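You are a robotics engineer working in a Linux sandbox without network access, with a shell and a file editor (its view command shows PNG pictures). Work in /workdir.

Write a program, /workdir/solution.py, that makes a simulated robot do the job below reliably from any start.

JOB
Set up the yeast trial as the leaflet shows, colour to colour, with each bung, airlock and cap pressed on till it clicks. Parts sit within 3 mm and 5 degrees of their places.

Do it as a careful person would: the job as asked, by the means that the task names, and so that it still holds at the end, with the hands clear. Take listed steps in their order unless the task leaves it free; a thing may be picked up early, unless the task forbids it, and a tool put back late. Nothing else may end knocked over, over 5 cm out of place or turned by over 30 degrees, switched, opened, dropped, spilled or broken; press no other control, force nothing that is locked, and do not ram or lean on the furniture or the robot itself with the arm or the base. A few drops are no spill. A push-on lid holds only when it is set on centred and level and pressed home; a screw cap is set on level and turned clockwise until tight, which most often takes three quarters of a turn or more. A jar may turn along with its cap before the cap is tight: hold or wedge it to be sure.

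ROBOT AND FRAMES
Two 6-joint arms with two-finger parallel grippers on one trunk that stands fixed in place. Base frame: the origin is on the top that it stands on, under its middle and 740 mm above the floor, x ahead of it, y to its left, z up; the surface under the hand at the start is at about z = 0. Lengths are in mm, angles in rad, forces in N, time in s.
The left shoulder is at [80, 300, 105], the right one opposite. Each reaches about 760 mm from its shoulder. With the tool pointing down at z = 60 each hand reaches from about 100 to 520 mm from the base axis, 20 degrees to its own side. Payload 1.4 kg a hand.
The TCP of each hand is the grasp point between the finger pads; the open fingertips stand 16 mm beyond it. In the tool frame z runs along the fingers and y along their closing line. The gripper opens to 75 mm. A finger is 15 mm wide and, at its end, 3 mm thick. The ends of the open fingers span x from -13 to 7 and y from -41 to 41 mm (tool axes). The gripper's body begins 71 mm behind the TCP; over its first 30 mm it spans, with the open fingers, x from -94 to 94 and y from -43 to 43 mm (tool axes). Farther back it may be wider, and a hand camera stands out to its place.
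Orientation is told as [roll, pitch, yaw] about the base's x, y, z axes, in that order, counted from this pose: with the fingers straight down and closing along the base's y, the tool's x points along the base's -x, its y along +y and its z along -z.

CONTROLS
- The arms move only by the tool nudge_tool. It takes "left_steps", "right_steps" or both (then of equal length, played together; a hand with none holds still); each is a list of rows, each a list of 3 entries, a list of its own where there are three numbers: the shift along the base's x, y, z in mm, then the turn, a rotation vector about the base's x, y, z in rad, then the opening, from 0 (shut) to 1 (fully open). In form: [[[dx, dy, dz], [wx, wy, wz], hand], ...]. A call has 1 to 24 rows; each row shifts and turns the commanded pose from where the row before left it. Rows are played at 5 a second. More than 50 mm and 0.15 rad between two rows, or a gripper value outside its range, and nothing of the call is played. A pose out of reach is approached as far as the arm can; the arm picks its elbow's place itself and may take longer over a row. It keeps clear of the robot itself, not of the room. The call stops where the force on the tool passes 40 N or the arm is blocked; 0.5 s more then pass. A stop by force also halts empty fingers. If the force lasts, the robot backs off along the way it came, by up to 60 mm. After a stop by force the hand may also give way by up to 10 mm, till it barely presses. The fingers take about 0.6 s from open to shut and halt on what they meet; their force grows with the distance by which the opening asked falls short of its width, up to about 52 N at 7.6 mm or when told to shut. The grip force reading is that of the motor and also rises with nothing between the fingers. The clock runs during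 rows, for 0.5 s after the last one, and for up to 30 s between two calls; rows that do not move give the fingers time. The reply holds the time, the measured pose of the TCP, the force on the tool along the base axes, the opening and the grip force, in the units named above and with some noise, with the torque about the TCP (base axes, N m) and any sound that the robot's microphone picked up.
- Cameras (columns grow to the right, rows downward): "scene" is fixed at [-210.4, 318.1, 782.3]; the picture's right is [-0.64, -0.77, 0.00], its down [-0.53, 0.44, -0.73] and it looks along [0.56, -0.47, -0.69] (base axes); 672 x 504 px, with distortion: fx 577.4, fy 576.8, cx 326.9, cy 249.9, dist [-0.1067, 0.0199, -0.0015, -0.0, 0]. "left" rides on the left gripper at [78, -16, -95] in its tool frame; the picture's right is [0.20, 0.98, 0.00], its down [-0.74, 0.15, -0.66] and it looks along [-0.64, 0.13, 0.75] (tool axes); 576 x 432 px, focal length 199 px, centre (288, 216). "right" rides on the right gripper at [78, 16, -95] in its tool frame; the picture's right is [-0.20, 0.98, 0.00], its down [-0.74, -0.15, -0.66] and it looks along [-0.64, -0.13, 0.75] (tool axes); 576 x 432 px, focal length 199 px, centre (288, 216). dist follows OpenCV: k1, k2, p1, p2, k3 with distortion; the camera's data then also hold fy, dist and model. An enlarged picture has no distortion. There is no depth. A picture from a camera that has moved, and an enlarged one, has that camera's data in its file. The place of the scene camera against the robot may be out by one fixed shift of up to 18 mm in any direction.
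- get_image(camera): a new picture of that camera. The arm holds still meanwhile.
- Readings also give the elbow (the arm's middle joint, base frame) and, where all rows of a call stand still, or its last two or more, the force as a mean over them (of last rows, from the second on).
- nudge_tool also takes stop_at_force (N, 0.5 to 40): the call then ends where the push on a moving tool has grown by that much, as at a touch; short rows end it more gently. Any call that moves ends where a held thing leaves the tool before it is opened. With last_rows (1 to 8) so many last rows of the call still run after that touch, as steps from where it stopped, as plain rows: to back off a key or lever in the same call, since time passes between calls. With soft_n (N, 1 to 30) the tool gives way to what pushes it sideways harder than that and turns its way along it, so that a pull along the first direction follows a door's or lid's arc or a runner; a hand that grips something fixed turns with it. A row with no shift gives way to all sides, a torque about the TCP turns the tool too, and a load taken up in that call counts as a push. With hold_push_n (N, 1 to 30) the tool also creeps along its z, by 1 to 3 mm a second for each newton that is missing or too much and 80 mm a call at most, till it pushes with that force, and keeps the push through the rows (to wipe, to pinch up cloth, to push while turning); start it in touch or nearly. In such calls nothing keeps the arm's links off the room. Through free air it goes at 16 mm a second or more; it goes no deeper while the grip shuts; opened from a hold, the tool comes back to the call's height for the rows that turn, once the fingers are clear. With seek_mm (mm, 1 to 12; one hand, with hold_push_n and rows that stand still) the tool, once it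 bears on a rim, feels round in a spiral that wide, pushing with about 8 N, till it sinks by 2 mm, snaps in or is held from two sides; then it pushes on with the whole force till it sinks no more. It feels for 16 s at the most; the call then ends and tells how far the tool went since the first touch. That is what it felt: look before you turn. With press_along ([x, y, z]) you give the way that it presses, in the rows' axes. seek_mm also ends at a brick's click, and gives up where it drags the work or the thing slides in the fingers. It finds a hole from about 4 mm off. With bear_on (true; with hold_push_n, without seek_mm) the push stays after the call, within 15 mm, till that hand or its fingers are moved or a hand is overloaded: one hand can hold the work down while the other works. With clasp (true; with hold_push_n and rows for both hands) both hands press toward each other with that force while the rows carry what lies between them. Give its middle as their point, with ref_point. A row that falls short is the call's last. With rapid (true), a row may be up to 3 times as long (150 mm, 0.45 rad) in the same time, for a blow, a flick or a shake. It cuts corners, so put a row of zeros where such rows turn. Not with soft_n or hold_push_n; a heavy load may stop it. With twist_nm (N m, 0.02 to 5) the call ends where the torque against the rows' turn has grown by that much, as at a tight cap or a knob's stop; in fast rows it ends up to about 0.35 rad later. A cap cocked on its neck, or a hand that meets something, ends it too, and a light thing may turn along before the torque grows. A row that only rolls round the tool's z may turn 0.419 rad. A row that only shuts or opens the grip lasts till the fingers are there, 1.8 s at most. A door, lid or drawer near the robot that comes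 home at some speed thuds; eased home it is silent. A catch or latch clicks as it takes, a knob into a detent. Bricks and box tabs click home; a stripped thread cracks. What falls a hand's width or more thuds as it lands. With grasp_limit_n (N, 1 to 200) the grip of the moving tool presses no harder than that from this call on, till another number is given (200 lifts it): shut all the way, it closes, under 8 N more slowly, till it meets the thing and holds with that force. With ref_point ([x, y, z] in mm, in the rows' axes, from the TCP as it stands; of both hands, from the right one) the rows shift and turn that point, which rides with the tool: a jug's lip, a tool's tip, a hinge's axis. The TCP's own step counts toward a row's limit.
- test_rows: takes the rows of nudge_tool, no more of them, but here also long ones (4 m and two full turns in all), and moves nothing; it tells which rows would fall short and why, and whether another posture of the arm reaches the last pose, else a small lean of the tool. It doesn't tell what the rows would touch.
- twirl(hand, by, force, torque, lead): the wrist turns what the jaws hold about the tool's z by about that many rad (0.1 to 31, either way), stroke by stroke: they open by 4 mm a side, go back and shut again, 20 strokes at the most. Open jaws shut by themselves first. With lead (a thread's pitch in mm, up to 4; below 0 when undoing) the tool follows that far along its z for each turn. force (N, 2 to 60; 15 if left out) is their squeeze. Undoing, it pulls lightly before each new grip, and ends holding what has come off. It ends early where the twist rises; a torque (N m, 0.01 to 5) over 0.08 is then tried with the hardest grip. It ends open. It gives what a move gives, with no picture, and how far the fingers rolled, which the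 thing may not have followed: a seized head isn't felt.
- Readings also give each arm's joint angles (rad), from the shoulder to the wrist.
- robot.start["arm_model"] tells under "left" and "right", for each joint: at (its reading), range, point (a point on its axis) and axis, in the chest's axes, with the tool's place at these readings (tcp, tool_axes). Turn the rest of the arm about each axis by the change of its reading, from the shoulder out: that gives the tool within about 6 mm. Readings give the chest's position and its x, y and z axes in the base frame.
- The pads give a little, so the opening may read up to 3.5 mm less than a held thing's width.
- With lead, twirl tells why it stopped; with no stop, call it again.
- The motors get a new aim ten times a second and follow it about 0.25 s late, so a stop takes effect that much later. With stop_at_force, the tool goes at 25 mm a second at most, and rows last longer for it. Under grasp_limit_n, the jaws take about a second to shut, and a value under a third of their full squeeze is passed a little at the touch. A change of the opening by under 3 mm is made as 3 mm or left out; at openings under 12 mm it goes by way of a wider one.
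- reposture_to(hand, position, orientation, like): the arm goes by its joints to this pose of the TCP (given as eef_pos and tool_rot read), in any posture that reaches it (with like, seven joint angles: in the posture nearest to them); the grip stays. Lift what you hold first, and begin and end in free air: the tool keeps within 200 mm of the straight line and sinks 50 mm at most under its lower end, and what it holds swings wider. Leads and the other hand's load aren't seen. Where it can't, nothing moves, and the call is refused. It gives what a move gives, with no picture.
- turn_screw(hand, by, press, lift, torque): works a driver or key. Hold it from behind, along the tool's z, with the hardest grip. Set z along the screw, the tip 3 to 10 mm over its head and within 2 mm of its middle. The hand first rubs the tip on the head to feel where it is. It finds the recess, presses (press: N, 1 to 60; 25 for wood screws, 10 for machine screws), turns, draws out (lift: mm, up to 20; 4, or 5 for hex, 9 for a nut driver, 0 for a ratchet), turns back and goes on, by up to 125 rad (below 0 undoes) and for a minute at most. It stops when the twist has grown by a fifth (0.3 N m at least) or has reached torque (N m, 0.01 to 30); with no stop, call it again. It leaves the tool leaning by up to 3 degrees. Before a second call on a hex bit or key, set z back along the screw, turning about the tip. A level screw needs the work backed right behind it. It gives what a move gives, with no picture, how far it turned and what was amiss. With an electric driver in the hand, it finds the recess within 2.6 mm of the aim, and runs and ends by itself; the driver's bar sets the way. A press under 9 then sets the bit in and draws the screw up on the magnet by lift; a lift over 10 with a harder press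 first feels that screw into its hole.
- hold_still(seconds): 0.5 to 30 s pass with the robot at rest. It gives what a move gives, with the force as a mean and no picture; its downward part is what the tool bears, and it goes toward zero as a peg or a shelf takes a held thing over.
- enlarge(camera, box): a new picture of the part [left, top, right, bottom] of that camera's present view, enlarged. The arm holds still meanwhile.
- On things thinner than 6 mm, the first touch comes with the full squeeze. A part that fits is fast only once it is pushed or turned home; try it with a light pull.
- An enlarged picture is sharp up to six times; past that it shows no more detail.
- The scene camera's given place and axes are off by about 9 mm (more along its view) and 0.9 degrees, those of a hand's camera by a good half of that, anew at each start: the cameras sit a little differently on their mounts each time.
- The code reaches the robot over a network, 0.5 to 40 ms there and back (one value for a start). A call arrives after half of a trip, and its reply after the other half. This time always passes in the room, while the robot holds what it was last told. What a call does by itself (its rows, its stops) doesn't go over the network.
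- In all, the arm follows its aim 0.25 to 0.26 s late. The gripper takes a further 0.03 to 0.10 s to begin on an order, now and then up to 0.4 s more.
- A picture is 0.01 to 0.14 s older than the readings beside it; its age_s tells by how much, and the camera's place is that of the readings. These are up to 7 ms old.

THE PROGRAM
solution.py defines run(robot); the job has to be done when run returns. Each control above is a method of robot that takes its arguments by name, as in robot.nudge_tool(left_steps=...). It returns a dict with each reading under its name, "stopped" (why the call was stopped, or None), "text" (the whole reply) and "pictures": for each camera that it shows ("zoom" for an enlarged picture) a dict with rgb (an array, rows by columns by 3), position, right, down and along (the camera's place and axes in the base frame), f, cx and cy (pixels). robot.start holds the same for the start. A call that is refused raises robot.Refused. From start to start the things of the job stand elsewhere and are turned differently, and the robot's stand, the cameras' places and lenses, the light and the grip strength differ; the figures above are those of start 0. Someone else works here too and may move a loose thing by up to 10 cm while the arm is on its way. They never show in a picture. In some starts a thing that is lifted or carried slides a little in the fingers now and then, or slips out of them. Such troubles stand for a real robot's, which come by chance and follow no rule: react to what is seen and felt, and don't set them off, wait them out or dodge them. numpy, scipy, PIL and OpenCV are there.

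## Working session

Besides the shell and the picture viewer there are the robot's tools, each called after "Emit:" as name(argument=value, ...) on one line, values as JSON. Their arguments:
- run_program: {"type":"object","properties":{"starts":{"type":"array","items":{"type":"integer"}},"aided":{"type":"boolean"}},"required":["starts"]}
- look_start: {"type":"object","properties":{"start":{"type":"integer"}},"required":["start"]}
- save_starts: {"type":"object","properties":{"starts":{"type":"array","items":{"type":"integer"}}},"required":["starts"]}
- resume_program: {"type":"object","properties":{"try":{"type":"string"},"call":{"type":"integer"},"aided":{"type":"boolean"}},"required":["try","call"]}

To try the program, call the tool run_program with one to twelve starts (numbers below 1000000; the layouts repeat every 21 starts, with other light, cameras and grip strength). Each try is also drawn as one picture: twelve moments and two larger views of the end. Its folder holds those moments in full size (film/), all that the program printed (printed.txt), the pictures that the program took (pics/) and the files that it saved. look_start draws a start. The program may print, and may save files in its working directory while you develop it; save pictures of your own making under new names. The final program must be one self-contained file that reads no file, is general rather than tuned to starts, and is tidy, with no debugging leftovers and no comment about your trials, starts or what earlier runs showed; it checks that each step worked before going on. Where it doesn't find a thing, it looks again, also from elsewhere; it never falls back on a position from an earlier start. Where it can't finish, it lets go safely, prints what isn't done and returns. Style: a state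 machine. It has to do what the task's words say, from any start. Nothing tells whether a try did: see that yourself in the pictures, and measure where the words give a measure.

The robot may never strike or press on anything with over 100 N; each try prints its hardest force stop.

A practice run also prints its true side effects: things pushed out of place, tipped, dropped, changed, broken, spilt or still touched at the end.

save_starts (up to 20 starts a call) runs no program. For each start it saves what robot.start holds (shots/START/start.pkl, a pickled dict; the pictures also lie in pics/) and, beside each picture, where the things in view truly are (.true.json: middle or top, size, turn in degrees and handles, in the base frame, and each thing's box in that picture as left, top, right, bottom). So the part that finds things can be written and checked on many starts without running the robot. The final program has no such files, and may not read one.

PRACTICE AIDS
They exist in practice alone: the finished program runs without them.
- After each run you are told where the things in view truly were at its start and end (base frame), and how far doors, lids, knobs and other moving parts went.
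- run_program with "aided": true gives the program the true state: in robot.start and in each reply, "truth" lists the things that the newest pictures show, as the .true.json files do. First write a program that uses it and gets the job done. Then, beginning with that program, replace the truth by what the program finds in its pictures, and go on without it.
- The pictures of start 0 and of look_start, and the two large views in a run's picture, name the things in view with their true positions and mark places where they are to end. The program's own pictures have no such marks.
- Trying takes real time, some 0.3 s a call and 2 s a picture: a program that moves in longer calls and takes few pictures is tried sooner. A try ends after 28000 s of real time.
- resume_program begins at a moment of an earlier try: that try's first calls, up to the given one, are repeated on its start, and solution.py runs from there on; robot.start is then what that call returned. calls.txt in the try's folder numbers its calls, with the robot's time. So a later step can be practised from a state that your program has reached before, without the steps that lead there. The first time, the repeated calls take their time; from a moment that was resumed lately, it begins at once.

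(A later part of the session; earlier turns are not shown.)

```bash
cd /workdir && cat m/c_things.py m/d_view.py m/da_wire.py
```

```text
# ---------------------------------------------------------------- the things

COLOURS = ('red', 'yellow', 'blue')
KINDS = ('bottle', 'bung', 'airlock', 'cap')


def rings(*profile):
    """Points on circles (radius, height) about z."""
    around = np.linspace(0, 2 * np.pi, 48, endpoint=False)
    return np.vstack([np.c_[r * np.cos(around), r * np.sin(around), np.full(48, z)]
                      for r, z in profile])


def block(long, wide, high):
    return np.array(list(itertools.product((-long / 2, long / 2), (-wide / 2, wide / 2), (0, high))))


@dataclass
class Shape:
    """A kind of thing, in its own frame: z is up when it is in its place, from its lowest point."""
    solids: list            # (bottom, top, half length, half width, radius)
    coloured: list          # convex pieces that show its colour
    middle: float           # the height of the middle of these
    profile: tuple = ()     # lines of (radius, height) along which a round part shows edges
    within: tuple = ()      # more such lines, which show through its clear wall
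    width: float = 0.0      # between the pads
    grips: tuple = ()       # (height on the axis, x and z of that point in the tool's frame)
    far_grips: tuple = ()   # (a width, and grips of that width) for a part that is hard to reach
    squeeze: float = 0.0    # the force to hold it with
    soft: bool = False      # whether it gives between the fingers
    sinks: float = 0.0      # how far it goes into or over its seat
    catch: float = 0.0      # how far short of that it may rest before it is pressed
    force: float = 0.0      # the hardest push with which it is pressed
    clench: float = 0.0     # the force to hold it with meanwhile
    twist: float = 0.0      # how far it is twisted in its seat if it does not snap

    @property
    def height(self):
        return max(solid[1] for solid in self.solids)


def drums(*stack):
    return [(bottom, top, 0, 0, radius) for bottom, top, radius in stack]


SHAPES = {
    'bottle': Shape(
        drums((0, 96, 28), (96, 102, 25.5), (102, 107, 21), (107, 128, 17.4)),
        [rings((28.2, 42), (28.2, 78.4))], 60,
        ([(28.2, 42), (28.2, 78.2)], [(17.4, 107), (17.4, 128), (14, 128)]),
        ([(27.9, 82.1)], [(13.3, 107)], [(13.3, 127.1)]),
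        width=35, grips=((119, -1, 7),), far_grips=[(35, (119, -1, 11))], squeeze=50, sinks=32),
    'bung': Shape(
        drums((0, 14, 13), (14, 28, 19)),
        [rings((19, 14), (19, 28)), rings((11.5, 0), (13, 14))], 18,
        ([(11.2, 0)], [(19, 14), (19, 28), (6.7, 28), (4.8, 26.4)]),
        width=38, grips=((22, 0, 10), (19, 0, 12)), far_grips=[(38, (21, 0, 12), (21, -3, 17))],
        squeeze=9, soft=True, sinks=14, catch=6, force=30, clench=45, twist=70 * DEG),
    'airlock': Shape(
        drums((0, 23, 4.6), (23, 29, 12.5), (29, 88, 17)),
        [rings((10, 23), (17, 29), (17, 88))], 56,
        ([(3.4, 0), (4.6, 2.7), (4.6, 23), (12, 23), (17, 29), (17, 88), (15.4, 88)],),
        ([(10.5, 35), (10.4, 71.6)],),
        width=34, grips=((58, -1, 6), (76, -1, 8), (38, -1, 8)),
        far_grips=[(34, (52, -1, 12), (36, -1, 13), (82, -1, 13)), (9, (13, -1, 13), (7, -1, 13))],
        squeeze=40, sinks=24, catch=3, force=28, clench=45),
    'cap': Shape(
        drums((0, 16, 20.4)),
        [rings((20.4, 0), (20.4, 14.8), (19.2, 16))], 8,
        ([(20.4, 0), (20.4, 14.8), (19.2, 16)],),
        width=41, grips=((10, 1, 12), (6, 1, 12)),
        far_grips=[(41, (11, 1, 12), (11, -3, 16.5), (12, -7, 20))],
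        squeeze=8, soft=True, sinks=11, catch=3, force=20, clench=17),
    'rack': Shape([(0, 40, 145, 45, 0), (0, 6, 170, 14, 0)], [block(290, 90, 40)], 20),
    'stand': Shape([(0, 28, 85, 25, 0)], [block(170, 50, 28)], 14),
    'leaflet': Shape([(-170, 0, 153, 225, 0)], [], 0),
}
LEAFLET_LEAN = 30 * DEG
WELLS, WELL_FLOOR = (-95.0, 0.0, 95.0), 8.0


@dataclass(eq=False)
class Thing:
    kind: str
    colour: str
    pose: np.ndarray
    home: bool = False

    def __str__(self):
        return f'{self.colour} {self.kind}'

    @property
    def shape(self):
        return SHAPES[self.kind]

    @property
    def middle(self):
        return self.pose[:3, 3] + self.shape.middle * self.pose[:3, 2]

    def at(self, pose):
        return Thing(self.kind, self.colour, pose)

    def solids(self, padding=0.0):
        return [solid(self.pose @ shift(0, 0, (bottom + top) / 2),
                      (x, y, (top - bottom) / 2), radius, padding)
                for bottom, top, x, y, radius in self.shape.solids]

    def balls(self):
        """Balls (x, y, z, r) along the skin of a round part, in its own frame."""
        return np.vstack([np.c_[rings((radius - 3, z))[::4], np.full(12, 3.0)]
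                          for bottom, top, _, _, radius in self.shape.solids
                          for z in np.linspace(bottom + 3, top - 3, int(top - bottom + 22) // 16)])


def solid(pose, half, radius=0.0, padding=0.0):
    """A box with rounded upright edges, as one row of numbers; a drum is such a box too."""
    return np.r_[pose[:3, 3], pose[:3, :3].ravel(), half, radius, padding]


def gaps(centres, radii, solids):
    """For each set of balls, the narrowest gap to the solids; wide gaps are only bounded."""
    solids = np.array(solids)
    points, radii = centres.reshape(-1, 3), np.broadcast_to(radii, centres.shape[:-1]).ravel()
    sizes = length(solids[:, 12:15] + solids[:, 15:16] * (0.71, 0.71, 0)) + solids[:, 16]
    table = cdist(points, solids[:, :3]) - sizes - radii[:, None]
    i, k = np.nonzero(table < 30)
    near = solids[k]
    local = np.einsum('ni,nij->nj', points[i] - near[:, :3], near[:, 3:12].reshape(-1, 3, 3))
    x, y, z = (np.abs(local) - near[:, 12:15]).T
    across = (np.hypot(np.maximum(x, 0), np.maximum(y, 0)) + np.minimum(np.maximum(x, y), 0)
              - near[:, 15])
    table[i, k] = (np.hypot(np.maximum(across, 0), np.maximum(z, 0))
                   + np.minimum(np.maximum(across, z), 0) - near[:, 16] - radii[i])
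    return table.reshape(len(centres), -1).min(1)


def rod(start, end, radius, padding):
    start, end = np.array(start, float), np.array(end, float)
    return solid(shift((start + end) / 2) @ upended(unit(end - start)),
                 (0, 0, length(end - start) / 2), radius, padding)


TRUNK = [rod((-5, 0, 0), (-5, 0, 110), 55, 8), rod((-10, 0, 90), (-170, 0, 550), 30, 15),
         rod((-125, 0, 560), (-125, 0, 800), 110, 15),
         *(rod((60, y, 0), (60, y, 130), 48, 4) for y in (300, -300)),
         *(solid(shift(60, y, 0), (38, 100, 5), 0, 3) for y in (300, -300))]


# ---------------------------------------------------------------- pictures

# hue from, hue to (degrees) and least saturation, once the table is made grey
TINTS = {'red': (-15, 10.5, 0.36), 'yellow': (40, 62, 0.38), 'blue': (205, 240, 0.3),
         'cork': (10.5, 31, 0.25), 'wood': (27, 44, 0.22)}
WIDE = dict(f=199.1, cx=288.0, cy=216.0, rgb=np.zeros((432, 576, 3), np.uint8))


def sample(image, pixels):
    """Values of an image at places whose pixel centres lie at half numbers."""
    grid = (pixels - 0.5).astype(np.float32)
    return cv2.remap(image, grid[..., 0], grid[..., 1], cv2.INTER_LINEAR,
                     borderMode=cv2.BORDER_REPLICATE).astype(float)


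class View:
    """A picture of a hand's camera, with the posture in which it was taken."""

    def __init__(self, arm, picture, other=None):
        self.arm, self.rgb = arm, picture['rgb']
        self.focal, self.centre = picture['f'], np.array([picture['cx'], picture['cy']])
        self.size = np.array(self.rgb.shape[1::-1])
        self.reading, self.opening = arm.reading, arm.width
        self.reported = camera_pose(picture) if 'along' in picture else arm.reading @ arm.mount
        self.other = (other, other.angles, other.width) if other else None
        self.slack, self.backlash = np.zeros(6), BACKLASH * arm.heading
        self.features, self.matches = None, {}
        self.place()

    def place(self):
        """Works out where the camera was, by the arm's present calibration."""
        self.angles = self.arm.motor_angles(self.reported @ inverse(self.arm.mount)) - self.backlash
        self.pose = self.arm.camera(self.angles + self.slack)
        self.eye, self.cache = self.pose[:3, 3], {}

    def project(self, points):
        local = (points - self.eye) @ self.pose[:3, :3]
        depth = np.maximum(local[..., 2], 1.0)
        return local[..., :2] / depth[..., None] * self.focal + self.centre, depth

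    def rays(self, pixels):
        flat = (pixels - self.centre) / self.focal
        return unit(np.c_[flat, np.ones(len(flat))] @ self.pose[:3, :3].T)

    def hidden(self):
        """The pixels that the robot's own arms cover."""
        if 'hidden' not in self.cache:
            mask = np.zeros(self.rgb.shape[:2], np.uint8)
            for arm, angles, opening in filter(None, [(self.arm, self.angles, self.opening),
                                                      self.other]):
                centres, radii = arm.balls(angles, opening)
                pixels, depth = self.project(centres)
                stretch = length(centres - self.eye) / depth
                for k in np.nonzero((depth > radii + 8) & (stretch < 2.5))[0]:
                    size = (radii[k] + 2) * self.focal / depth[k] * np.sqrt(stretch[k])
                    cv2.circle(mask, pixels[k].astype(int).tolist(), int(size), 1, -1)
            self.cache['hidden'] = cv2.morphologyEx(mask, cv2.MORPH_CLOSE, np.ones((9, 9)))
        return self.cache['hidden']

    def shows(self, points, border=3, past_hand=True):
        pixels, depth = self.project(points)
        seen = (depth > 20) & (pixels > border).all(-1) & (pixels < self.size - border).all(-1)
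        if past_hand:
            x, y = np.clip(pixels, 0, self.size - 1).astype(int).T
            seen &= self.hidden()[y, x].T == 0
        return seen

    def tinted(self, tint):
        """The pixels of one of the TINTS."""
        if tint not in self.cache:
            balanced = cv2.GaussianBlur(self.rgb, (0, 0), 0.7) / self.arm.white
            hue, saturation, value = cv2.split(
                cv2.cvtColor(balanced.astype(np.float32), cv2.COLOR_RGB2HSV))
            hue[hue > 300] -= 360
            strong = value * saturation > 12
            for name, (low, high, least) in TINTS.items():
                self.cache[name] = np.packbits((hue >= low) & (hue < high) & (saturation > least)
                                               & strong, axis=1)
        return np.unpackbits(self.cache[tint], axis=1)


def table_white(views):
    """The colour that a camera gives to the table, the largest bright thing in its pictures."""
    pixels = np.vstack([view.rgb[::4, ::4].reshape(-1, 3) for view in views]).astype(float)
    pixels = pixels[pixels.max(1) < 245]
    bright = pixels[pixels.min(1) > np.percentile(pixels.min(1), 80)]
    return np.median(bright / bright.mean(1, keepdims=True), 0)


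def outline(thing, pose, view):
    """Points round the coloured part of a thing as a view sees it, and the way out at each."""
    polygons = []
    for piece in thing.shape.coloured:
        points = apply(pose, piece)
        if thing.kind == 'bottle':
            facing = ((apply(inverse(pose), view.eye) - piece[:48]) * piece[:48])[:, :2].sum(1) > 0
            arc = np.roll(np.arange(48), -np.argmin(facing))
            order = np.r_[arc[facing[arc]], 48 + arc[facing[arc]][::-1]]
        else:
            order = cv2.convexHull(view.project(points)[0].astype(np.float32), returnPoints=False)
        polygons.append(points[order.ravel()])
    flats = [view.project(polygon)[0] for polygon in polygons]
    points, normals = np.zeros((0, 3)), np.zeros((0, 2))
    for polygon, flat in zip(polygons, flats):
        if len(flat) < 3:
            continue
        sides = np.roll(flat, -1, 0) - flat
        run = np.r_[0, np.cumsum(length(sides))]
        along = np.linspace(0, run[-1], int(np.clip(run[-1] / 2, 12, 160)), endpoint=False)
        side = np.searchsorted(run, along, 'right') - 1
        share = ((along - run[side]) / length(sides)[side])[:, None]
        spots = polygon[side] * (1 - share) + np.roll(polygon, -1, 0)[side] * share
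        sense = np.sign(cv2.contourArea(flat.astype(np.float32), oriented=True))
        outside = np.ones(len(spots), bool)
        for rival in (each.astype(np.float32) for each in flats if each is not flat):
            outside &= [cv2.pointPolygonTest(rival, pixel, True) < -0.5
                        for pixel in view.project(spots)[0].tolist()]
        points = np.vstack([points, spots[outside]])
        normals = np.vstack([normals, sense * unit(sides[side, ::-1] * (1, -1))[outside]])
    return points, normals


def find_edges(view, tint, pixels, normals, reach):
    """How far along each normal the tint ends, in pixels; NaN where it does not."""
    step = max(0.5, reach / 12)
    offsets = step * np.arange(-int(reach / step) - 5, int(reach / step) + 6)
    probes = pixels[:, None] + offsets[:, None] * normals[:, None]
    inside, rgb = sample(view.tinted(tint) * np.uint8(255), probes) / 255, sample(view.rgb, probes)
    contrast = np.pad(length(rgb[:, 2:] - rgb[:, :-2]), ((0, 0), (1, 1)))
    ends = ((inside[:, :-10] + inside[:, 2:-8]) * (2 - inside[:, 8:-2] - inside[:, 10:])) / 4
    worth = (ends > 0.45) * ends * contrast[:, 5:-5] * (1 - 0.4 * np.abs(offsets[5:-5]) / reach)
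    near = worth.argmax(1)[:, None] + np.arange(2, 9)
    weights = np.take_along_axis(contrast, near, 1) ** 2 + 1e-6
    return np.where(worth.max(1) > 3, (offsets[near] * weights).sum(1) / weights.sum(1), np.nan)


def fit(thing, views, spread, reaches=(6, 3, 1.5, 1), pose=None):
    """Moves a thing's outline onto the edges in the views.

    spread is how far its middle may be off along, and about, the base's axes; reaches are how far
    edges are sought in each round. Gives the pose and the share of the outline that was found.
    """
    start = (thing.pose if pose is None else pose) @ shift(0, 0, thing.shape.middle)
    middle, stiffness = start, np.diag(np.maximum(spread, 1e-5) ** -2.0)
    for reach in reaches:
        pose = middle @ shift(0, 0, -thing.shape.middle)
        normal, pull = stiffness, -stiffness @ difference(start, middle)
        found = sought = 0.0
        for view in views:
            points, normals = outline(thing, pose, view)
            seen = view.shows(points)
            if seen.sum() < 8:
                continue
            pixels, depth = view.project(points[seen])
            normals, scale = normals[seen], view.focal / depth.mean()
            offsets = find_edges(view, thing.colour, pixels, normals, max(1.5, reach * scale))
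            share = seen.mean() / seen.sum()
            found += share * (np.abs(offsets) < max(0.8, 0.7 * scale)).sum()
            sought += share * seen.sum()
            inward = -(normals * (pixels - view.centre)).sum(1) / view.focal
            by_shift = np.c_[normals, inward] @ view.pose[:3, :3].T * (view.focal / depth)[:, None]
            slopes = np.c_[by_shift, np.cross(points[seen] - middle[:3, 3], by_shift)]
            weights = np.nan_to_num(1 / (1 + (offsets / max(0.5, reach * scale / 3)) ** 2) ** 2)
            weights *= 30 * share / max(0.3, 0.1 * scale) ** 2
            normal = normal + slopes.T @ (slopes * weights[:, None])
            pull = pull + slopes.T @ (np.nan_to_num(offsets) * weights)
        middle = moved(middle, np.linalg.solve(normal, pull))
        middle = respun(middle, start) if thing.kind in KINDS else middle
    return middle @ shift(0, 0, -thing.shape.middle), found / max(sought, 0.5)



# ---------------------------------------------------------------- close measurement

def rims_and_limbs(lines, eye):
    """Points on the edges that an eye sees of lines turned about z, and points just beyond them."""
    spots = []
    for line in lines:
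        for r, z in line:
            spots += [((r, angle, z), (r, angle + 0.01, z))
                      for angle in np.linspace(0, 2 * np.pi, int(2 * r) + 20, endpoint=False)]
        for (r, z), (next_r, next_z) in itertools.pairwise(line):
            slope = (next_r - r) / (next_z - z + 1e-9)
            grazing = (r + slope * (eye[2] - z)) / length(eye[:2])
            for side in (1, -1) if abs(grazing) < 1 else ():
                angle = np.arctan2(eye[1], eye[0]) + side * np.arccos(grazing)
                spots += [[(r + slope * up, angle, z + up) for up in (rise, rise + 0.1)]
                          for rise in np.arange(0.7, next_z - z, 1.4)]
    r, angle, z = np.reshape(spots, (-1, 2, 3)).T
    return np.stack([r * np.cos(angle), r * np.sin(angle), z], -1)


def wireframe(thing, pose, view, blockers=()):
    """The points of a round part's edges that a view shows, and the normal in the picture at each."""
    eye, held = apply(inverse(pose), view.eye)[0], view.arm.held
    skin, within = (rims_and_limbs(lines, eye) for lines in (thing.shape.profile, thing.shape.within))
    points, beyond = apply(pose, np.concatenate([skin, within], 1))
    sight = points[:, None] + unit(view.eye - points)[:, None] * np.arange(3, 90, 3)[:, None]
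    seen = gaps(sight, 0, thing.at(pose).solids()) > -0.3
    seen[skin.shape[1]:] = True
    seen &= view.shows(points, past_hand=thing is not held)
    for blocker in blockers:
        seen &= gaps(sight, 0, blocker.solids()) > -0.3
    if thing is held and thing.shape.soft:
        seen &= np.abs(apply(inverse(view.arm.tool()), points)[:, 1]) < view.opening / 2 - 1
    along = unit(view.project(beyond)[0] - view.project(points)[0])
    return points[seen], along[seen, ::-1] * (1, -1)


def coloured_share(thing, pose, view, blockers=()):
    """How much of what a view shows of a part's coloured side does have its colour."""
    piece = thing.shape.coloured[0]
    middle = piece.mean(0)
    points = apply(pose, middle + (piece - middle) * (0.9, 0.9, 0.5))
    seen = view.shows(points) & ((points - apply(pose, middle)) @ (view.eye - points[0]) > 0)
    sight = points[:, None] + unit(view.eye - points)[:, None] * np.arange(3, 90, 3)[:, None]
    for blocker in blockers:
        seen &= gaps(sight, 0, blocker.solids()) > 0
    if seen.sum() < 5:
        return 1.0
    return sample(view.tinted(thing.colour), view.project(points[seen])[0][None]).mean()


def edge_strengths(view, points, normals, reach):
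    """Offsets (mm) along the normals, and from 0 to 1 how clear an edge there is at each."""
    pixels, depth = view.project(points)
    scale = (view.focal / depth)[:, None, None]
    offsets = np.arange(-reach, reach, 0.6 / scale.mean())
    probes = pixels[:, None] + scale * offsets[:, None] * normals[:, None]
    along = scale * normals[:, None, ::-1] * (1, -1)
    image = cv2.GaussianBlur(np.sqrt(view.rgb + np.float32(10)), (0, 0), 0.7)
    rgb = np.mean([sample(image, probes + step * along) for step in np.linspace(-0.7, 0.7, 5)], 0)
    contrast = length(gaussian_filter1d(rgb, 1.0, axis=1, order=1))
    sharp = np.maximum(contrast - grey_opening(contrast, (1, 13)), 0)
    sharp *= contrast == maximum_filter1d(contrast, 3)
    return offsets, sharp**2 / (sharp**2 + (1.5 * np.median(contrast) + 0.02) ** 2)


def align(thing, view, spread, axes=np.eye(3), blockers=()):
    """Moves a round part's wireframe onto the edges in a close view.

    spread is how far its middle may be off along, and about, the axes.
    Gives the pose and the share of the wireframe that was found.
    """
    start, to_foot = thing.pose @ shift(0, 0, thing.shape.middle), shift(0, 0, -thing.shape.middle)
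    basis, random = np.kron(np.eye(2), axes) * spread, np.random.default_rng(0)

    def refine(best, reach, count, scatter, blurs):
        """The best step from a number of beginnings round the last one, and its score."""
        middle = moved(start, basis @ best)
        points, normals = wireframe(thing, middle @ to_foot, view, blockers)
        if len(points) < 30:
            return best, 0.0
        pixels, depth = view.project(points)
        weights = 1 / (cdist(pixels, pixels) < 0.9 * view.focal / depth).sum(1)
        weights /= weights.sum()
        inward = -(normals * (pixels - view.centre)).sum(1) / view.focal
        by_shift = np.c_[normals, inward] @ view.pose[:3, :3].T
        slopes = np.c_[by_shift, np.cross(points - middle[:3, 3], by_shift)] @ basis
        offsets, strengths = edge_strengths(view, points, normals, reach)
        rows, step = np.arange(len(points)), offsets[1] - offsets[0]
        trials = best + scatter * random.normal(size=(count, 6)) * (np.arange(count) > 0)[:, None]
        for blur in np.hypot(blurs, step):
            bell = np.exp(-0.5 * ((offsets - offsets[:, None]) / blur) ** 2)
            mass = strengths @ bell + 1e-9
            nearest, worth = (strengths * offsets) @ bell / mass, np.minimum(mass, 1) * weights[:, None]
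            for _ in range(4):
                columns = np.rint(((trials - best) @ slopes.T + reach) / step).astype(int)
                columns = np.clip(columns, 0, len(offsets) - 1)
                weighted = worth[rows, columns][:, None] * slopes.T * (150 / blur**2)
                pull = weighted @ (nearest[rows, columns] + slopes @ best)[..., None]
                trials = np.linalg.solve(weighted @ slopes + np.eye(6), pull)[..., 0]
        scores = worth[rows, columns].sum(1)
        winner = np.argmax(150 * scores - 0.5 * length(trials) ** 2)
        return trials[winner], scores[winner]

    far = refine(np.zeros(6), 13, 300, 1.0, (1.2, 0.6, 0.3, 0.2))[0]
    beginnings = (refine(far, 4, 60, 0.3, (1.2, 0.6, 0.3, 0.2))[0],
                  refine(np.zeros(6), 4, 40, 0.15, (0.5, 0.3, 0.2))[0])
    best, score = max((refine(each, 3, 1, 0.0, (0.3, 0.2)) for each in beginnings),
                      key=lambda result: 150 * result[1] - length(result[0]) ** 2)
    return respun(moved(start, basis @ best), start) @ to_foot, score
```

```bash
cd /workdir && cat m/f_find.py m/g_plan.py
```

```text
# ---------------------------------------------------------------- finding things

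ON_TABLE = np.array([30, 30, 2, 0, 0, 0.5])
ANYHOW = np.array([30, 30, 30, 0.5, 0.5, 0.5])
SEARCH = (16, 12, 8, 5, 3, 1.5, 1)
REACH = 800.0


def table_grid(step):
    x, y = np.meshgrid(np.arange(-80, 860, step), np.arange(-800, 600, step))
    return np.stack([x, y, 0 * x], -1).astype(float)


def in_reach(points):
    return np.hypot(points[..., 0] - 60, np.abs(points[..., 1]) - 300) < REACH


def find_leaflet(points):
    """The leaflet, as the leaning plane that holds the most features."""
    points = points[in_reach(points) & (points[:, 2] > 15) & (points[:, 2] < CEILING)]
    best = (0, None, None)
    for yaw in np.arange(-120, 120, 0.5) * DEG:
        face = turn(2, yaw) @ turn(1, LEAFLET_LEAN - np.pi / 2)
        local = points @ face[:3, :3]
        alike = np.abs(local[:, 2] - local[:, 2:]) < 3
        if alike.size and alike.sum(1).max() > best[0]:
            best = (alike.sum(1).max(), face, local[alike[alike.sum(1).argmax()]])
    count, face, local = best
    if count < 15:
        return None
    local = local[np.abs(local[:, 1] - np.median(local[:, 1])) < 420]
    low, high = np.sort(local[:, 1])[[1, -2]]
    depth = np.median(local[:, 2])
    centre = ((CEILING / 2 - 9 - face[2, 2] * depth) / face[2, 0], (low + high) / 2, depth)
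    log('leaflet', count, round(high - low))  # DEV
    return Thing('leaflet', 'white', face @ shift(centre))


def best_views(thing, views, count):
    """The views in which most of a thing's colour shows where the thing is thought to be."""
    worth = np.zeros(len(views))
    for k, view in enumerate(views):
        if view.shows(thing.middle[None], past_hand=False)[0]:
            points, normals = outline(thing, thing.pose, view)
            pixels, depth = view.project(points)
            if len(points):
                inside = pixels - normals * 5 * view.focal / depth.mean()
                coloured = view.shows(points) * sample(view.tinted(thing.colour), inside[None])[0]
                worth[k] = coloured.mean() ** 2 * cv2.contourArea(pixels.astype(np.float32)) ** 0.4
    return [views[k] for k in np.argsort(-worth)[:count] if worth[k] > 0.08 * worth.max()]


def find_block(kind, tint, views, taken=()):
    """The rack or the stand, as the place where the views agree that its top face lies."""
    _, high, long, wide, _ = SHAPES[kind].solids[0]
    grid = table_grid(5) + high * UP
    votes, voters = np.zeros((2,) + grid.shape[:2])
    for view in views:
        seen = view.shows(grid.reshape(-1, 3)).reshape(votes.shape) & in_reach(grid)
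        votes += seen * sample(view.tinted(tint), view.project(grid)[0])
        voters += seen
    agreed = (votes / (voters + 0.5)) ** 2
    for thing in taken:
        local = np.abs(apply(inverse(thing.pose), grid))
        agreed[(local[..., :2] < np.add(thing.shape.solids[0][2:4], 8)).all(-1)] = 0
    best, around = (0.0, None), np.indices((81, 81))[::-1].transpose(1, 2, 0) * 5.0 - 200
    for yaw in np.arange(0, 180, 3) * DEG:
        beyond = (np.abs(around @ turn(2, yaw)[:2, :2]) - (long, wide)).max(-1)
        score = cv2.filter2D(agreed, -1, ((beyond < 0) * 2.0 - (beyond < 15)) / (beyond < 0).sum())
        if score.max() > best[0]:
            best = (score.max(), shift(*grid.reshape(-1, 3)[score.argmax(), :2], 0) @ turn(2, yaw))
    if best[0] < 0.12:
        return None
    thing = Thing(kind, tint, best[1])
    thing.pose, score = fit(thing, best_views(thing, views, 10), ON_TABLE, SEARCH[2:])
    log(kind, round(best[0], 2), round(score, 2))  # DEV
    return thing


def label_points(rack, side):
    """Points of the three labels, if they are on this long side of the rack."""
    face = side * rack.shape.solids[0][3]
    return apply(rack.pose, np.array([[(place + x, face, 21) for x in (-14, -7, 0, 7, 14)]
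                                      for place in WELLS]))


def find_wells(rack, views, things):
    """The pose of a bottle in each well, in the rack's frame, by the colour of the well's label."""
    solids = TRUNK + [each for thing in things if thing is not rack for each in thing.solids()]
    readings = []
    for side in (-1, 1):
        votes = np.zeros((3, 3))
        for (k, label), view in itertools.product(enumerate(label_points(rack, side)), views):
            if side * unit(view.eye - label[2]) @ rack.pose[:3, 1] > 0.2:
                sight = np.linspace(label, view.eye, 40, axis=1)
                seen = view.shows(label) & (gaps(sight, 0, solids) > 3)
                pixels = view.project(label)[0][None]
                votes[k] += [(seen * sample(view.tinted(colour), pixels)).mean() for colour in COLOURS]
        log('labels', side, votes.round(1).tolist())  # DEV
        readings += [(votes[range(3), order].sum(), order) for order in itertools.permutations(range(3))]
    *_, (rival, _), (best, order) = sorted(readings)
    if best < 1.3 * rival + 1.5:
        return None
    return {COLOURS[colour]: shift(place, 0, WELL_FLOOR) for place, colour in zip(WELLS, order)}


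def coloured_spots(views, colour):
    """Places where blobs of a colour, of about the size of a part, meet in several views."""
    blobs = []
    for k, view in enumerate(views):
        mask = cv2.morphologyEx(view.tinted(colour), cv2.MORPH_CLOSE, np.ones((3, 3)))
        _, _, stats, centres = cv2.connectedComponentsWithStats(mask)
        for area, ray in zip(stats[1:, 4], view.rays(centres[1:] + 0.5)):
            if area > 20 and ray[2] < 0.1:
                span = np.sqrt(area * (ray @ view.pose[:3, 2]) ** 3) / view.focal
                blobs.append((k, span, *view.eye, *ray))
    if len(blobs) < 2:
        return []
    source, spans, eyes, rays = np.split(np.array(blobs), [1, 2, 5], axis=1)
    pairs = np.argwhere((source < source.T) & (rays @ rays.T < np.cos(6 * DEG)))
    if not len(pairs):
        return []
    points = triangulate(np.arange(pairs.size) // 2, eyes[pairs.ravel()], rays[pairs.ravel()])
    points = points[in_reach(points) & (points[:, 2] > -12) & (points[:, 2] < 240)]
    depth = points @ rays.T - (eyes * rays).sum(1)
    miss = np.sqrt(np.maximum(cdist(points, eyes) ** 2 - depth**2, 0))
    size = depth * spans.T
    support = np.maximum(1 - (miss / 14) ** 2, 0) * (size > 19) * (size < 62)
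    spots = []
    while len(points) and len(spots) < 14 and support.sum(1).max() > 1.2:
        best = support.sum(1).argmax()
        spots.append(points[best])
        support[:, support[best] > 0] = 0
        support[length(points - points[best]) < 28] = 0
    return spots


def resting_height(shape, pose):
    """How high the lowest point of a round part lies."""
    return min(pose[2, 3] + z * pose[2, 2] - solid[4] * np.sin(lean(pose))
               for solid in shape.solids for z in solid[:2])


def guesses(kind, spot, usual):
    """Poses in which a part may be at a spot, each with how far it may be off."""
    shape = SHAPES[kind]
    leans = (90 * (kind == 'airlock'),) if usual else (0, 45, 90, 135, 180)
    for angle in leans:
        for yaw in range(0, 360, 30) if angle % 180 else (0,):
            pose = shift(spot) @ turn(2, yaw * DEG) @ turn(1, angle * DEG) @ shift(0, 0, -shape.middle)
            height = resting_height(shape, pose)
            if usual and abs(height) < 12 + 0.3 * shape.height:
                yield shift(0, 0, -height) @ pose, ON_TABLE
            elif not usual and height > -18:
                yield pose, ANYHOW


def stem_contrast(pose, views):
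    """How much the place of an airlock's white stem stands out from what is beside it."""
    total = 0.0
    for view in views:
        stem = apply(pose, np.linspace((0, 0, 4), (0, 0, 17), 6))
        aside = 8 * unit(np.cross(pose[:3, 2], view.eye - stem[0]))
        probes = np.array([stem + aside * k for k in (-1, -0.25, 0.25, 1)])
        if view.shows(probes.reshape(-1, 3)).all():
            grey = sample(view.rgb, view.project(probes)[0]).min(-1).mean(1)
            total += np.clip((grey[1:3].max() - grey[[0, 3]].mean()) / (grey.mean() + 10), -0.1, 0.25)
    return total / max(len(views), 1)


def identify(kind, colour, spot, views, usual):
    """The best fit of a kind of part at a spot: its score and the part."""
    tried, near = [], None
    for pose, spread in guesses(kind, spot, usual):
        part = Thing(kind, colour, pose)
        near = best_views(part, views, 4) if near is None else near
        part.pose, score = fit(part, near, spread, SEARCH[:5])
        tried.append((score, len(tried), part, spread))
    fits = [(0.0, None)]
    for _, _, part, spread in sorted(tried, reverse=True)[:2]:
        near = best_views(part, views, 5)
        for flip in (0, np.pi) if kind == 'airlock' else (0,):
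            middle = shift(0, 0, part.shape.middle)
            pose, score = fit(part, near, spread, pose=part.pose @ middle @ turn(1, flip) @ inverse(middle))
            score += stem_contrast(pose, near) if kind == 'airlock' else 0
            fits.append((score * (len(near) > 1), Thing(kind, colour, pose)))
    return max(fits, key=lambda each: each[0])


def find_parts(views, colour, kinds, known):
    """Those parts of these kinds and this colour that the views show, apart from known things."""
    spots, found = coloured_spots(views, colour), []
    for usual in (True, False):
        solids = TRUNK + [each for thing in [*known, *found] for each in thing.solids()
                          if thing.colour == colour or thing.kind not in KINDS]
        free = [spot for spot in spots if gaps(spot[None, None], 0, solids)[0] > 7]
        fits = [identify(kind, colour, spot, views, usual) for spot in free
                for kind in set(kinds) - {part.kind for part in found}]
        log(colour, usual, [(part.kind, *part.middle.round().tolist(), round(float(score), 2)) for score, part in fits if score > 0.4])  # DEV
        for score, part in sorted(fits, key=lambda each: -each[0]):
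            if score > 0.55 and all(part.kind != rival.kind and length(part.middle - rival.middle) > 28
                                    for rival in found):
                found.append(part)
    return found


# ---------------------------------------------------------------- free space

CEILING = 282.0  # nothing on the table is taller
STAND_OFF = 50.0  # the length of the straight way to and from a grasp
JOINT_LEVERS = np.array([500, 450, 350, 220, 170, 110.0])


class World:
    """What is known of the table, and the ways that are free for the arms."""

    def __init__(self, arms):
        self.arms = arms
        self.things, self.wells = {}, None
        self.doubt = CEILING  # below this height there may be things that are not known
        self.random = np.random.default_rng(1)

    def other(self, arm):
        return self.arms[arm is self.arms[0]]

    def parts(self):
        return [thing for thing in self.things.values() if thing.kind in KINDS]

    def missing(self):
        """The kinds and colours of the parts whose place is not known."""
        return [(kind, colour) for kind in KINDS for colour in COLOURS
                if f'{colour} {kind}' not in self.things]

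    def missing_height(self):
        return max((SHAPES[kind].height for kind, _ in self.missing()), default=0)

    def support(self, part):
        """The thing that a part goes into or onto."""
        below = KINDS.index(part.kind) - 1
        return self.things.get('cork rack' if below < 0 else f'{part.colour} {KINDS[below]}')

    def seat(self, part):
        """The pose that a part has when it is home."""
        support = self.support(part)
        if part.kind == 'bottle':
            return support.pose @ self.wells[part.colour]
        return support.pose @ shift(0, 0, support.shape.height - part.shape.sinks)

    def gap(self, part):
        """How far a part that is on its seat is from home; infinite if it is not on its seat."""
        off = inverse(self.seat(part)) @ part.pose
        on_seat = length(off[:2, 3]) < 4.5 and lean(off) < 12 * DEG
        return off[2, 3] if on_seat and off[2, 3] < part.shape.catch + 5 else np.inf

    def foreseen(self, part):
        """The world as it may be when a part's turn comes: all others up to its kind are home."""
        later = copy(self)
        later.things = dict(self.things)
        for kind, colour in itertools.product(KINDS[:KINDS.index(part.kind) + 1], COLOURS):
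            other = Thing(kind, colour, np.eye(4), home=True)
            if str(other) != str(part):
                other.pose, later.things[str(other)] = later.seat(other), other
        return later

    def obstacles(self, arm, leave_out=(), parked=False):
        other = self.other(arm)
        centres, radii = other.balls(other.rest if parked else other.angles, OPEN)
        solids = TRUNK + [solid(shift(centre), (0, 0, radius), radius, 25)
                          for k, (centre, radius) in enumerate(zip(centres, radii))
                          if radius > 15 or k % 9 == 0]
        for thing in self.things.values():
            if thing not in leave_out and thing is not arm.held:
                solids += thing.solids(6 if thing.kind == 'leaflet' else 0)
        return solids

    def clearance(self, arm, angles, opening, solids, load=None):
        """The narrowest gap round the arm and its load (a part and its grasp), per posture."""
        result = np.full(len(angles), -99.0)
        valid = np.nonzero(leeway(angles) > 0)[0]
        for some in np.array_split(valid, len(valid) // 200 + 1) if len(valid) else ():
            centres, radii = arm.balls(angles[some], opening)
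            if load:
                part, grasp = load
                balls = part.balls()
                poses = arm.tool(angles[some]) @ inverse(grasp)
                centres = np.concatenate([centres, apply(poses, balls[:, :3])], 1)
                radii = np.r_[radii, balls[:, 3]]
            height = centres[..., 2] - radii
            height -= self.doubt * (length(centres[..., :2] - arm.foot[:2, 3]) + radii > 170)
            height *= np.where(radii < 4, 3, 1)  # fingertips may come closer to the table
            own = length(centres[:, 10:, None] - centres[:, None, :4]) - radii[10:, None] - 60
            result[some] = np.min([gaps(centres, radii, solids), height.min(1), own.min((1, 2)),
                                   centres[..., 0].min(1) + 160], 0)
            if load and part.kind == 'bottle':
                result[some[lean(poses) > max(20 * DEG, lean(part.pose) + 5 * DEG)]] = -99.0
        return result

    def way_out(self, arm, tool, opening, solids, load=None):
        """The best direction for a straight move away from a pose of the tool, and the room in it."""
        ways = unit(np.array([UP - 0.8 * tool[:3, 2], UP, 0.3 * UP - tool[:3, 2]]))
        if load:
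            balls = load[0].balls()
            if gaps(apply(tool @ inverse(load[1]), balls[:, :3])[None], balls[:, 3], solids)[0] < -3:
                ways, load = UP[None], None  # it sits in something
        steps = np.linspace(0.2, 1, 5) * STAND_OFF
        postures = arm.solve(np.array([shift(way * step) @ tool for way in ways for step in steps]))
        room = np.minimum(self.clearance(arm, postures, opening, solids, load),
                          60 * leeway(postures) - 1).reshape(len(ways), -1).clip(-6, 6)
        best = (room.min(1) + room.mean(1) / 10).argmax()
        return ways[best], room[best].min()

    def route(self, arm, goal, opening):
        """Postures that lead freely from the arm's present one to the goal, or None."""
        solids, load = self.obstacles(arm), arm.held and (arm.held, arm.grasp)
        ends = np.clip([arm.angles, goal], LOWER + 1e-3, UPPER - 1e-3)
        room = self.clearance(arm, ends, opening, solids, load)

        def margin(postures):
            away = cdist(postures * JOINT_LEVERS, ends * JOINT_LEVERS)
            return np.minimum(14, (np.minimum(room, 8) - 1.5 + 0.08 * away).min(1))

        def free(postures):
            return self.clearance(arm, postures, opening, solids, load) > margin(postures)

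        def passable(a, b):
            return free(np.linspace(a, b, int(length((b - a) * JOINT_LEVERS) / 12) + 3)).all()

        if passable(*ends):
            return [goal]
        for count in (500, 2500):
            blend = np.clip(self.random.uniform(-0.3, 1.3, (count, 1)), 0, 1)
            scatter = self.random.normal(size=(count, 6)) * self.random.uniform(0.05, 0.5, (count, 1))
            nodes = ends[0] + blend * (ends[1] - ends[0]) + scatter
            nodes[::2, 3] -= scatter[::2, 1:4].sum(1)
            nodes = np.vstack([ends, nodes[(leeway(nodes) > 0.05) & free(nodes)][:count // 5]])
            costs, checked = cdist(nodes * JOINT_LEVERS, nodes * JOINT_LEVERS) + 40, set()
            for _ in range(count // 3):
                total, before = dijkstra(costs, indices=1, return_predecessors=True)
                if np.isinf(total[0]):
                    break
                path = [0]
                while path[-1] != 1:
                    path.append(before[path[-1]])
                for a, b in set(itertools.pairwise(path)) - checked:
                    if not passable(nodes[a], nodes[b]):
                        costs[a, b] = costs[b, a] = 0
                        break
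                    checked.add((a, b))
                else:
                    return list(nodes[path[1:]])
        return None

    def viewpoints(self, arm, targets, count, distance, facing):
        """Unlike postures that together give the best sight of the targets, in a handy order."""
        low, high = (-1.7, -0.7, -1.1, -1.3, -1.3, -1.9), (1.7, 1.5, 1.2, 1.4, 1.3, 1.9)
        angles = self.random.uniform(low, high, (8000, 6))
        tools = arm.tool(angles)
        angles = angles[(tools[:, 2, 3] > max(110, self.doubt)) & (tools[:, 2, 2] < 0.1)
                        & (np.abs(tools[:, 1, 3]) < 640)]
        room = self.clearance(arm, angles, OPEN, self.obstacles(arm))
        angles = angles[room > (14 if self.doubt == CEILING else 35)]
        lens, cameras = View(arm, WIDE), arm.camera(angles)
        seen = lens.shows(apply(lens.pose @ inverse(cameras), targets), 25)
        sight = cameras[:, None, :3, 3] - targets
        worth = (seen * np.minimum(1, distance / length(sight)) ** 2
                 * np.clip(1.5 * unit(sight) @ facing, 0, 1))
        need, novelty, chosen = np.ones(len(targets)), np.ones(len(angles)), []
        for _ in range(count):
            best = np.argmax(worth @ need * novelty)
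            chosen.append(angles[best])
            need *= 1 - 0.75 * np.sqrt(worth[best])
            novelty *= 1 - 0.9 * np.exp(-(length((angles - angles[best])[:, 1:]) / 0.9) ** 2)
            novelty[best] = 0
        tour = [arm.angles]
        while chosen:
            tour.append(chosen.pop(np.argmin(length((chosen - tour[-1]) * JOINT_LEVERS))))
        return tour[1:]
```

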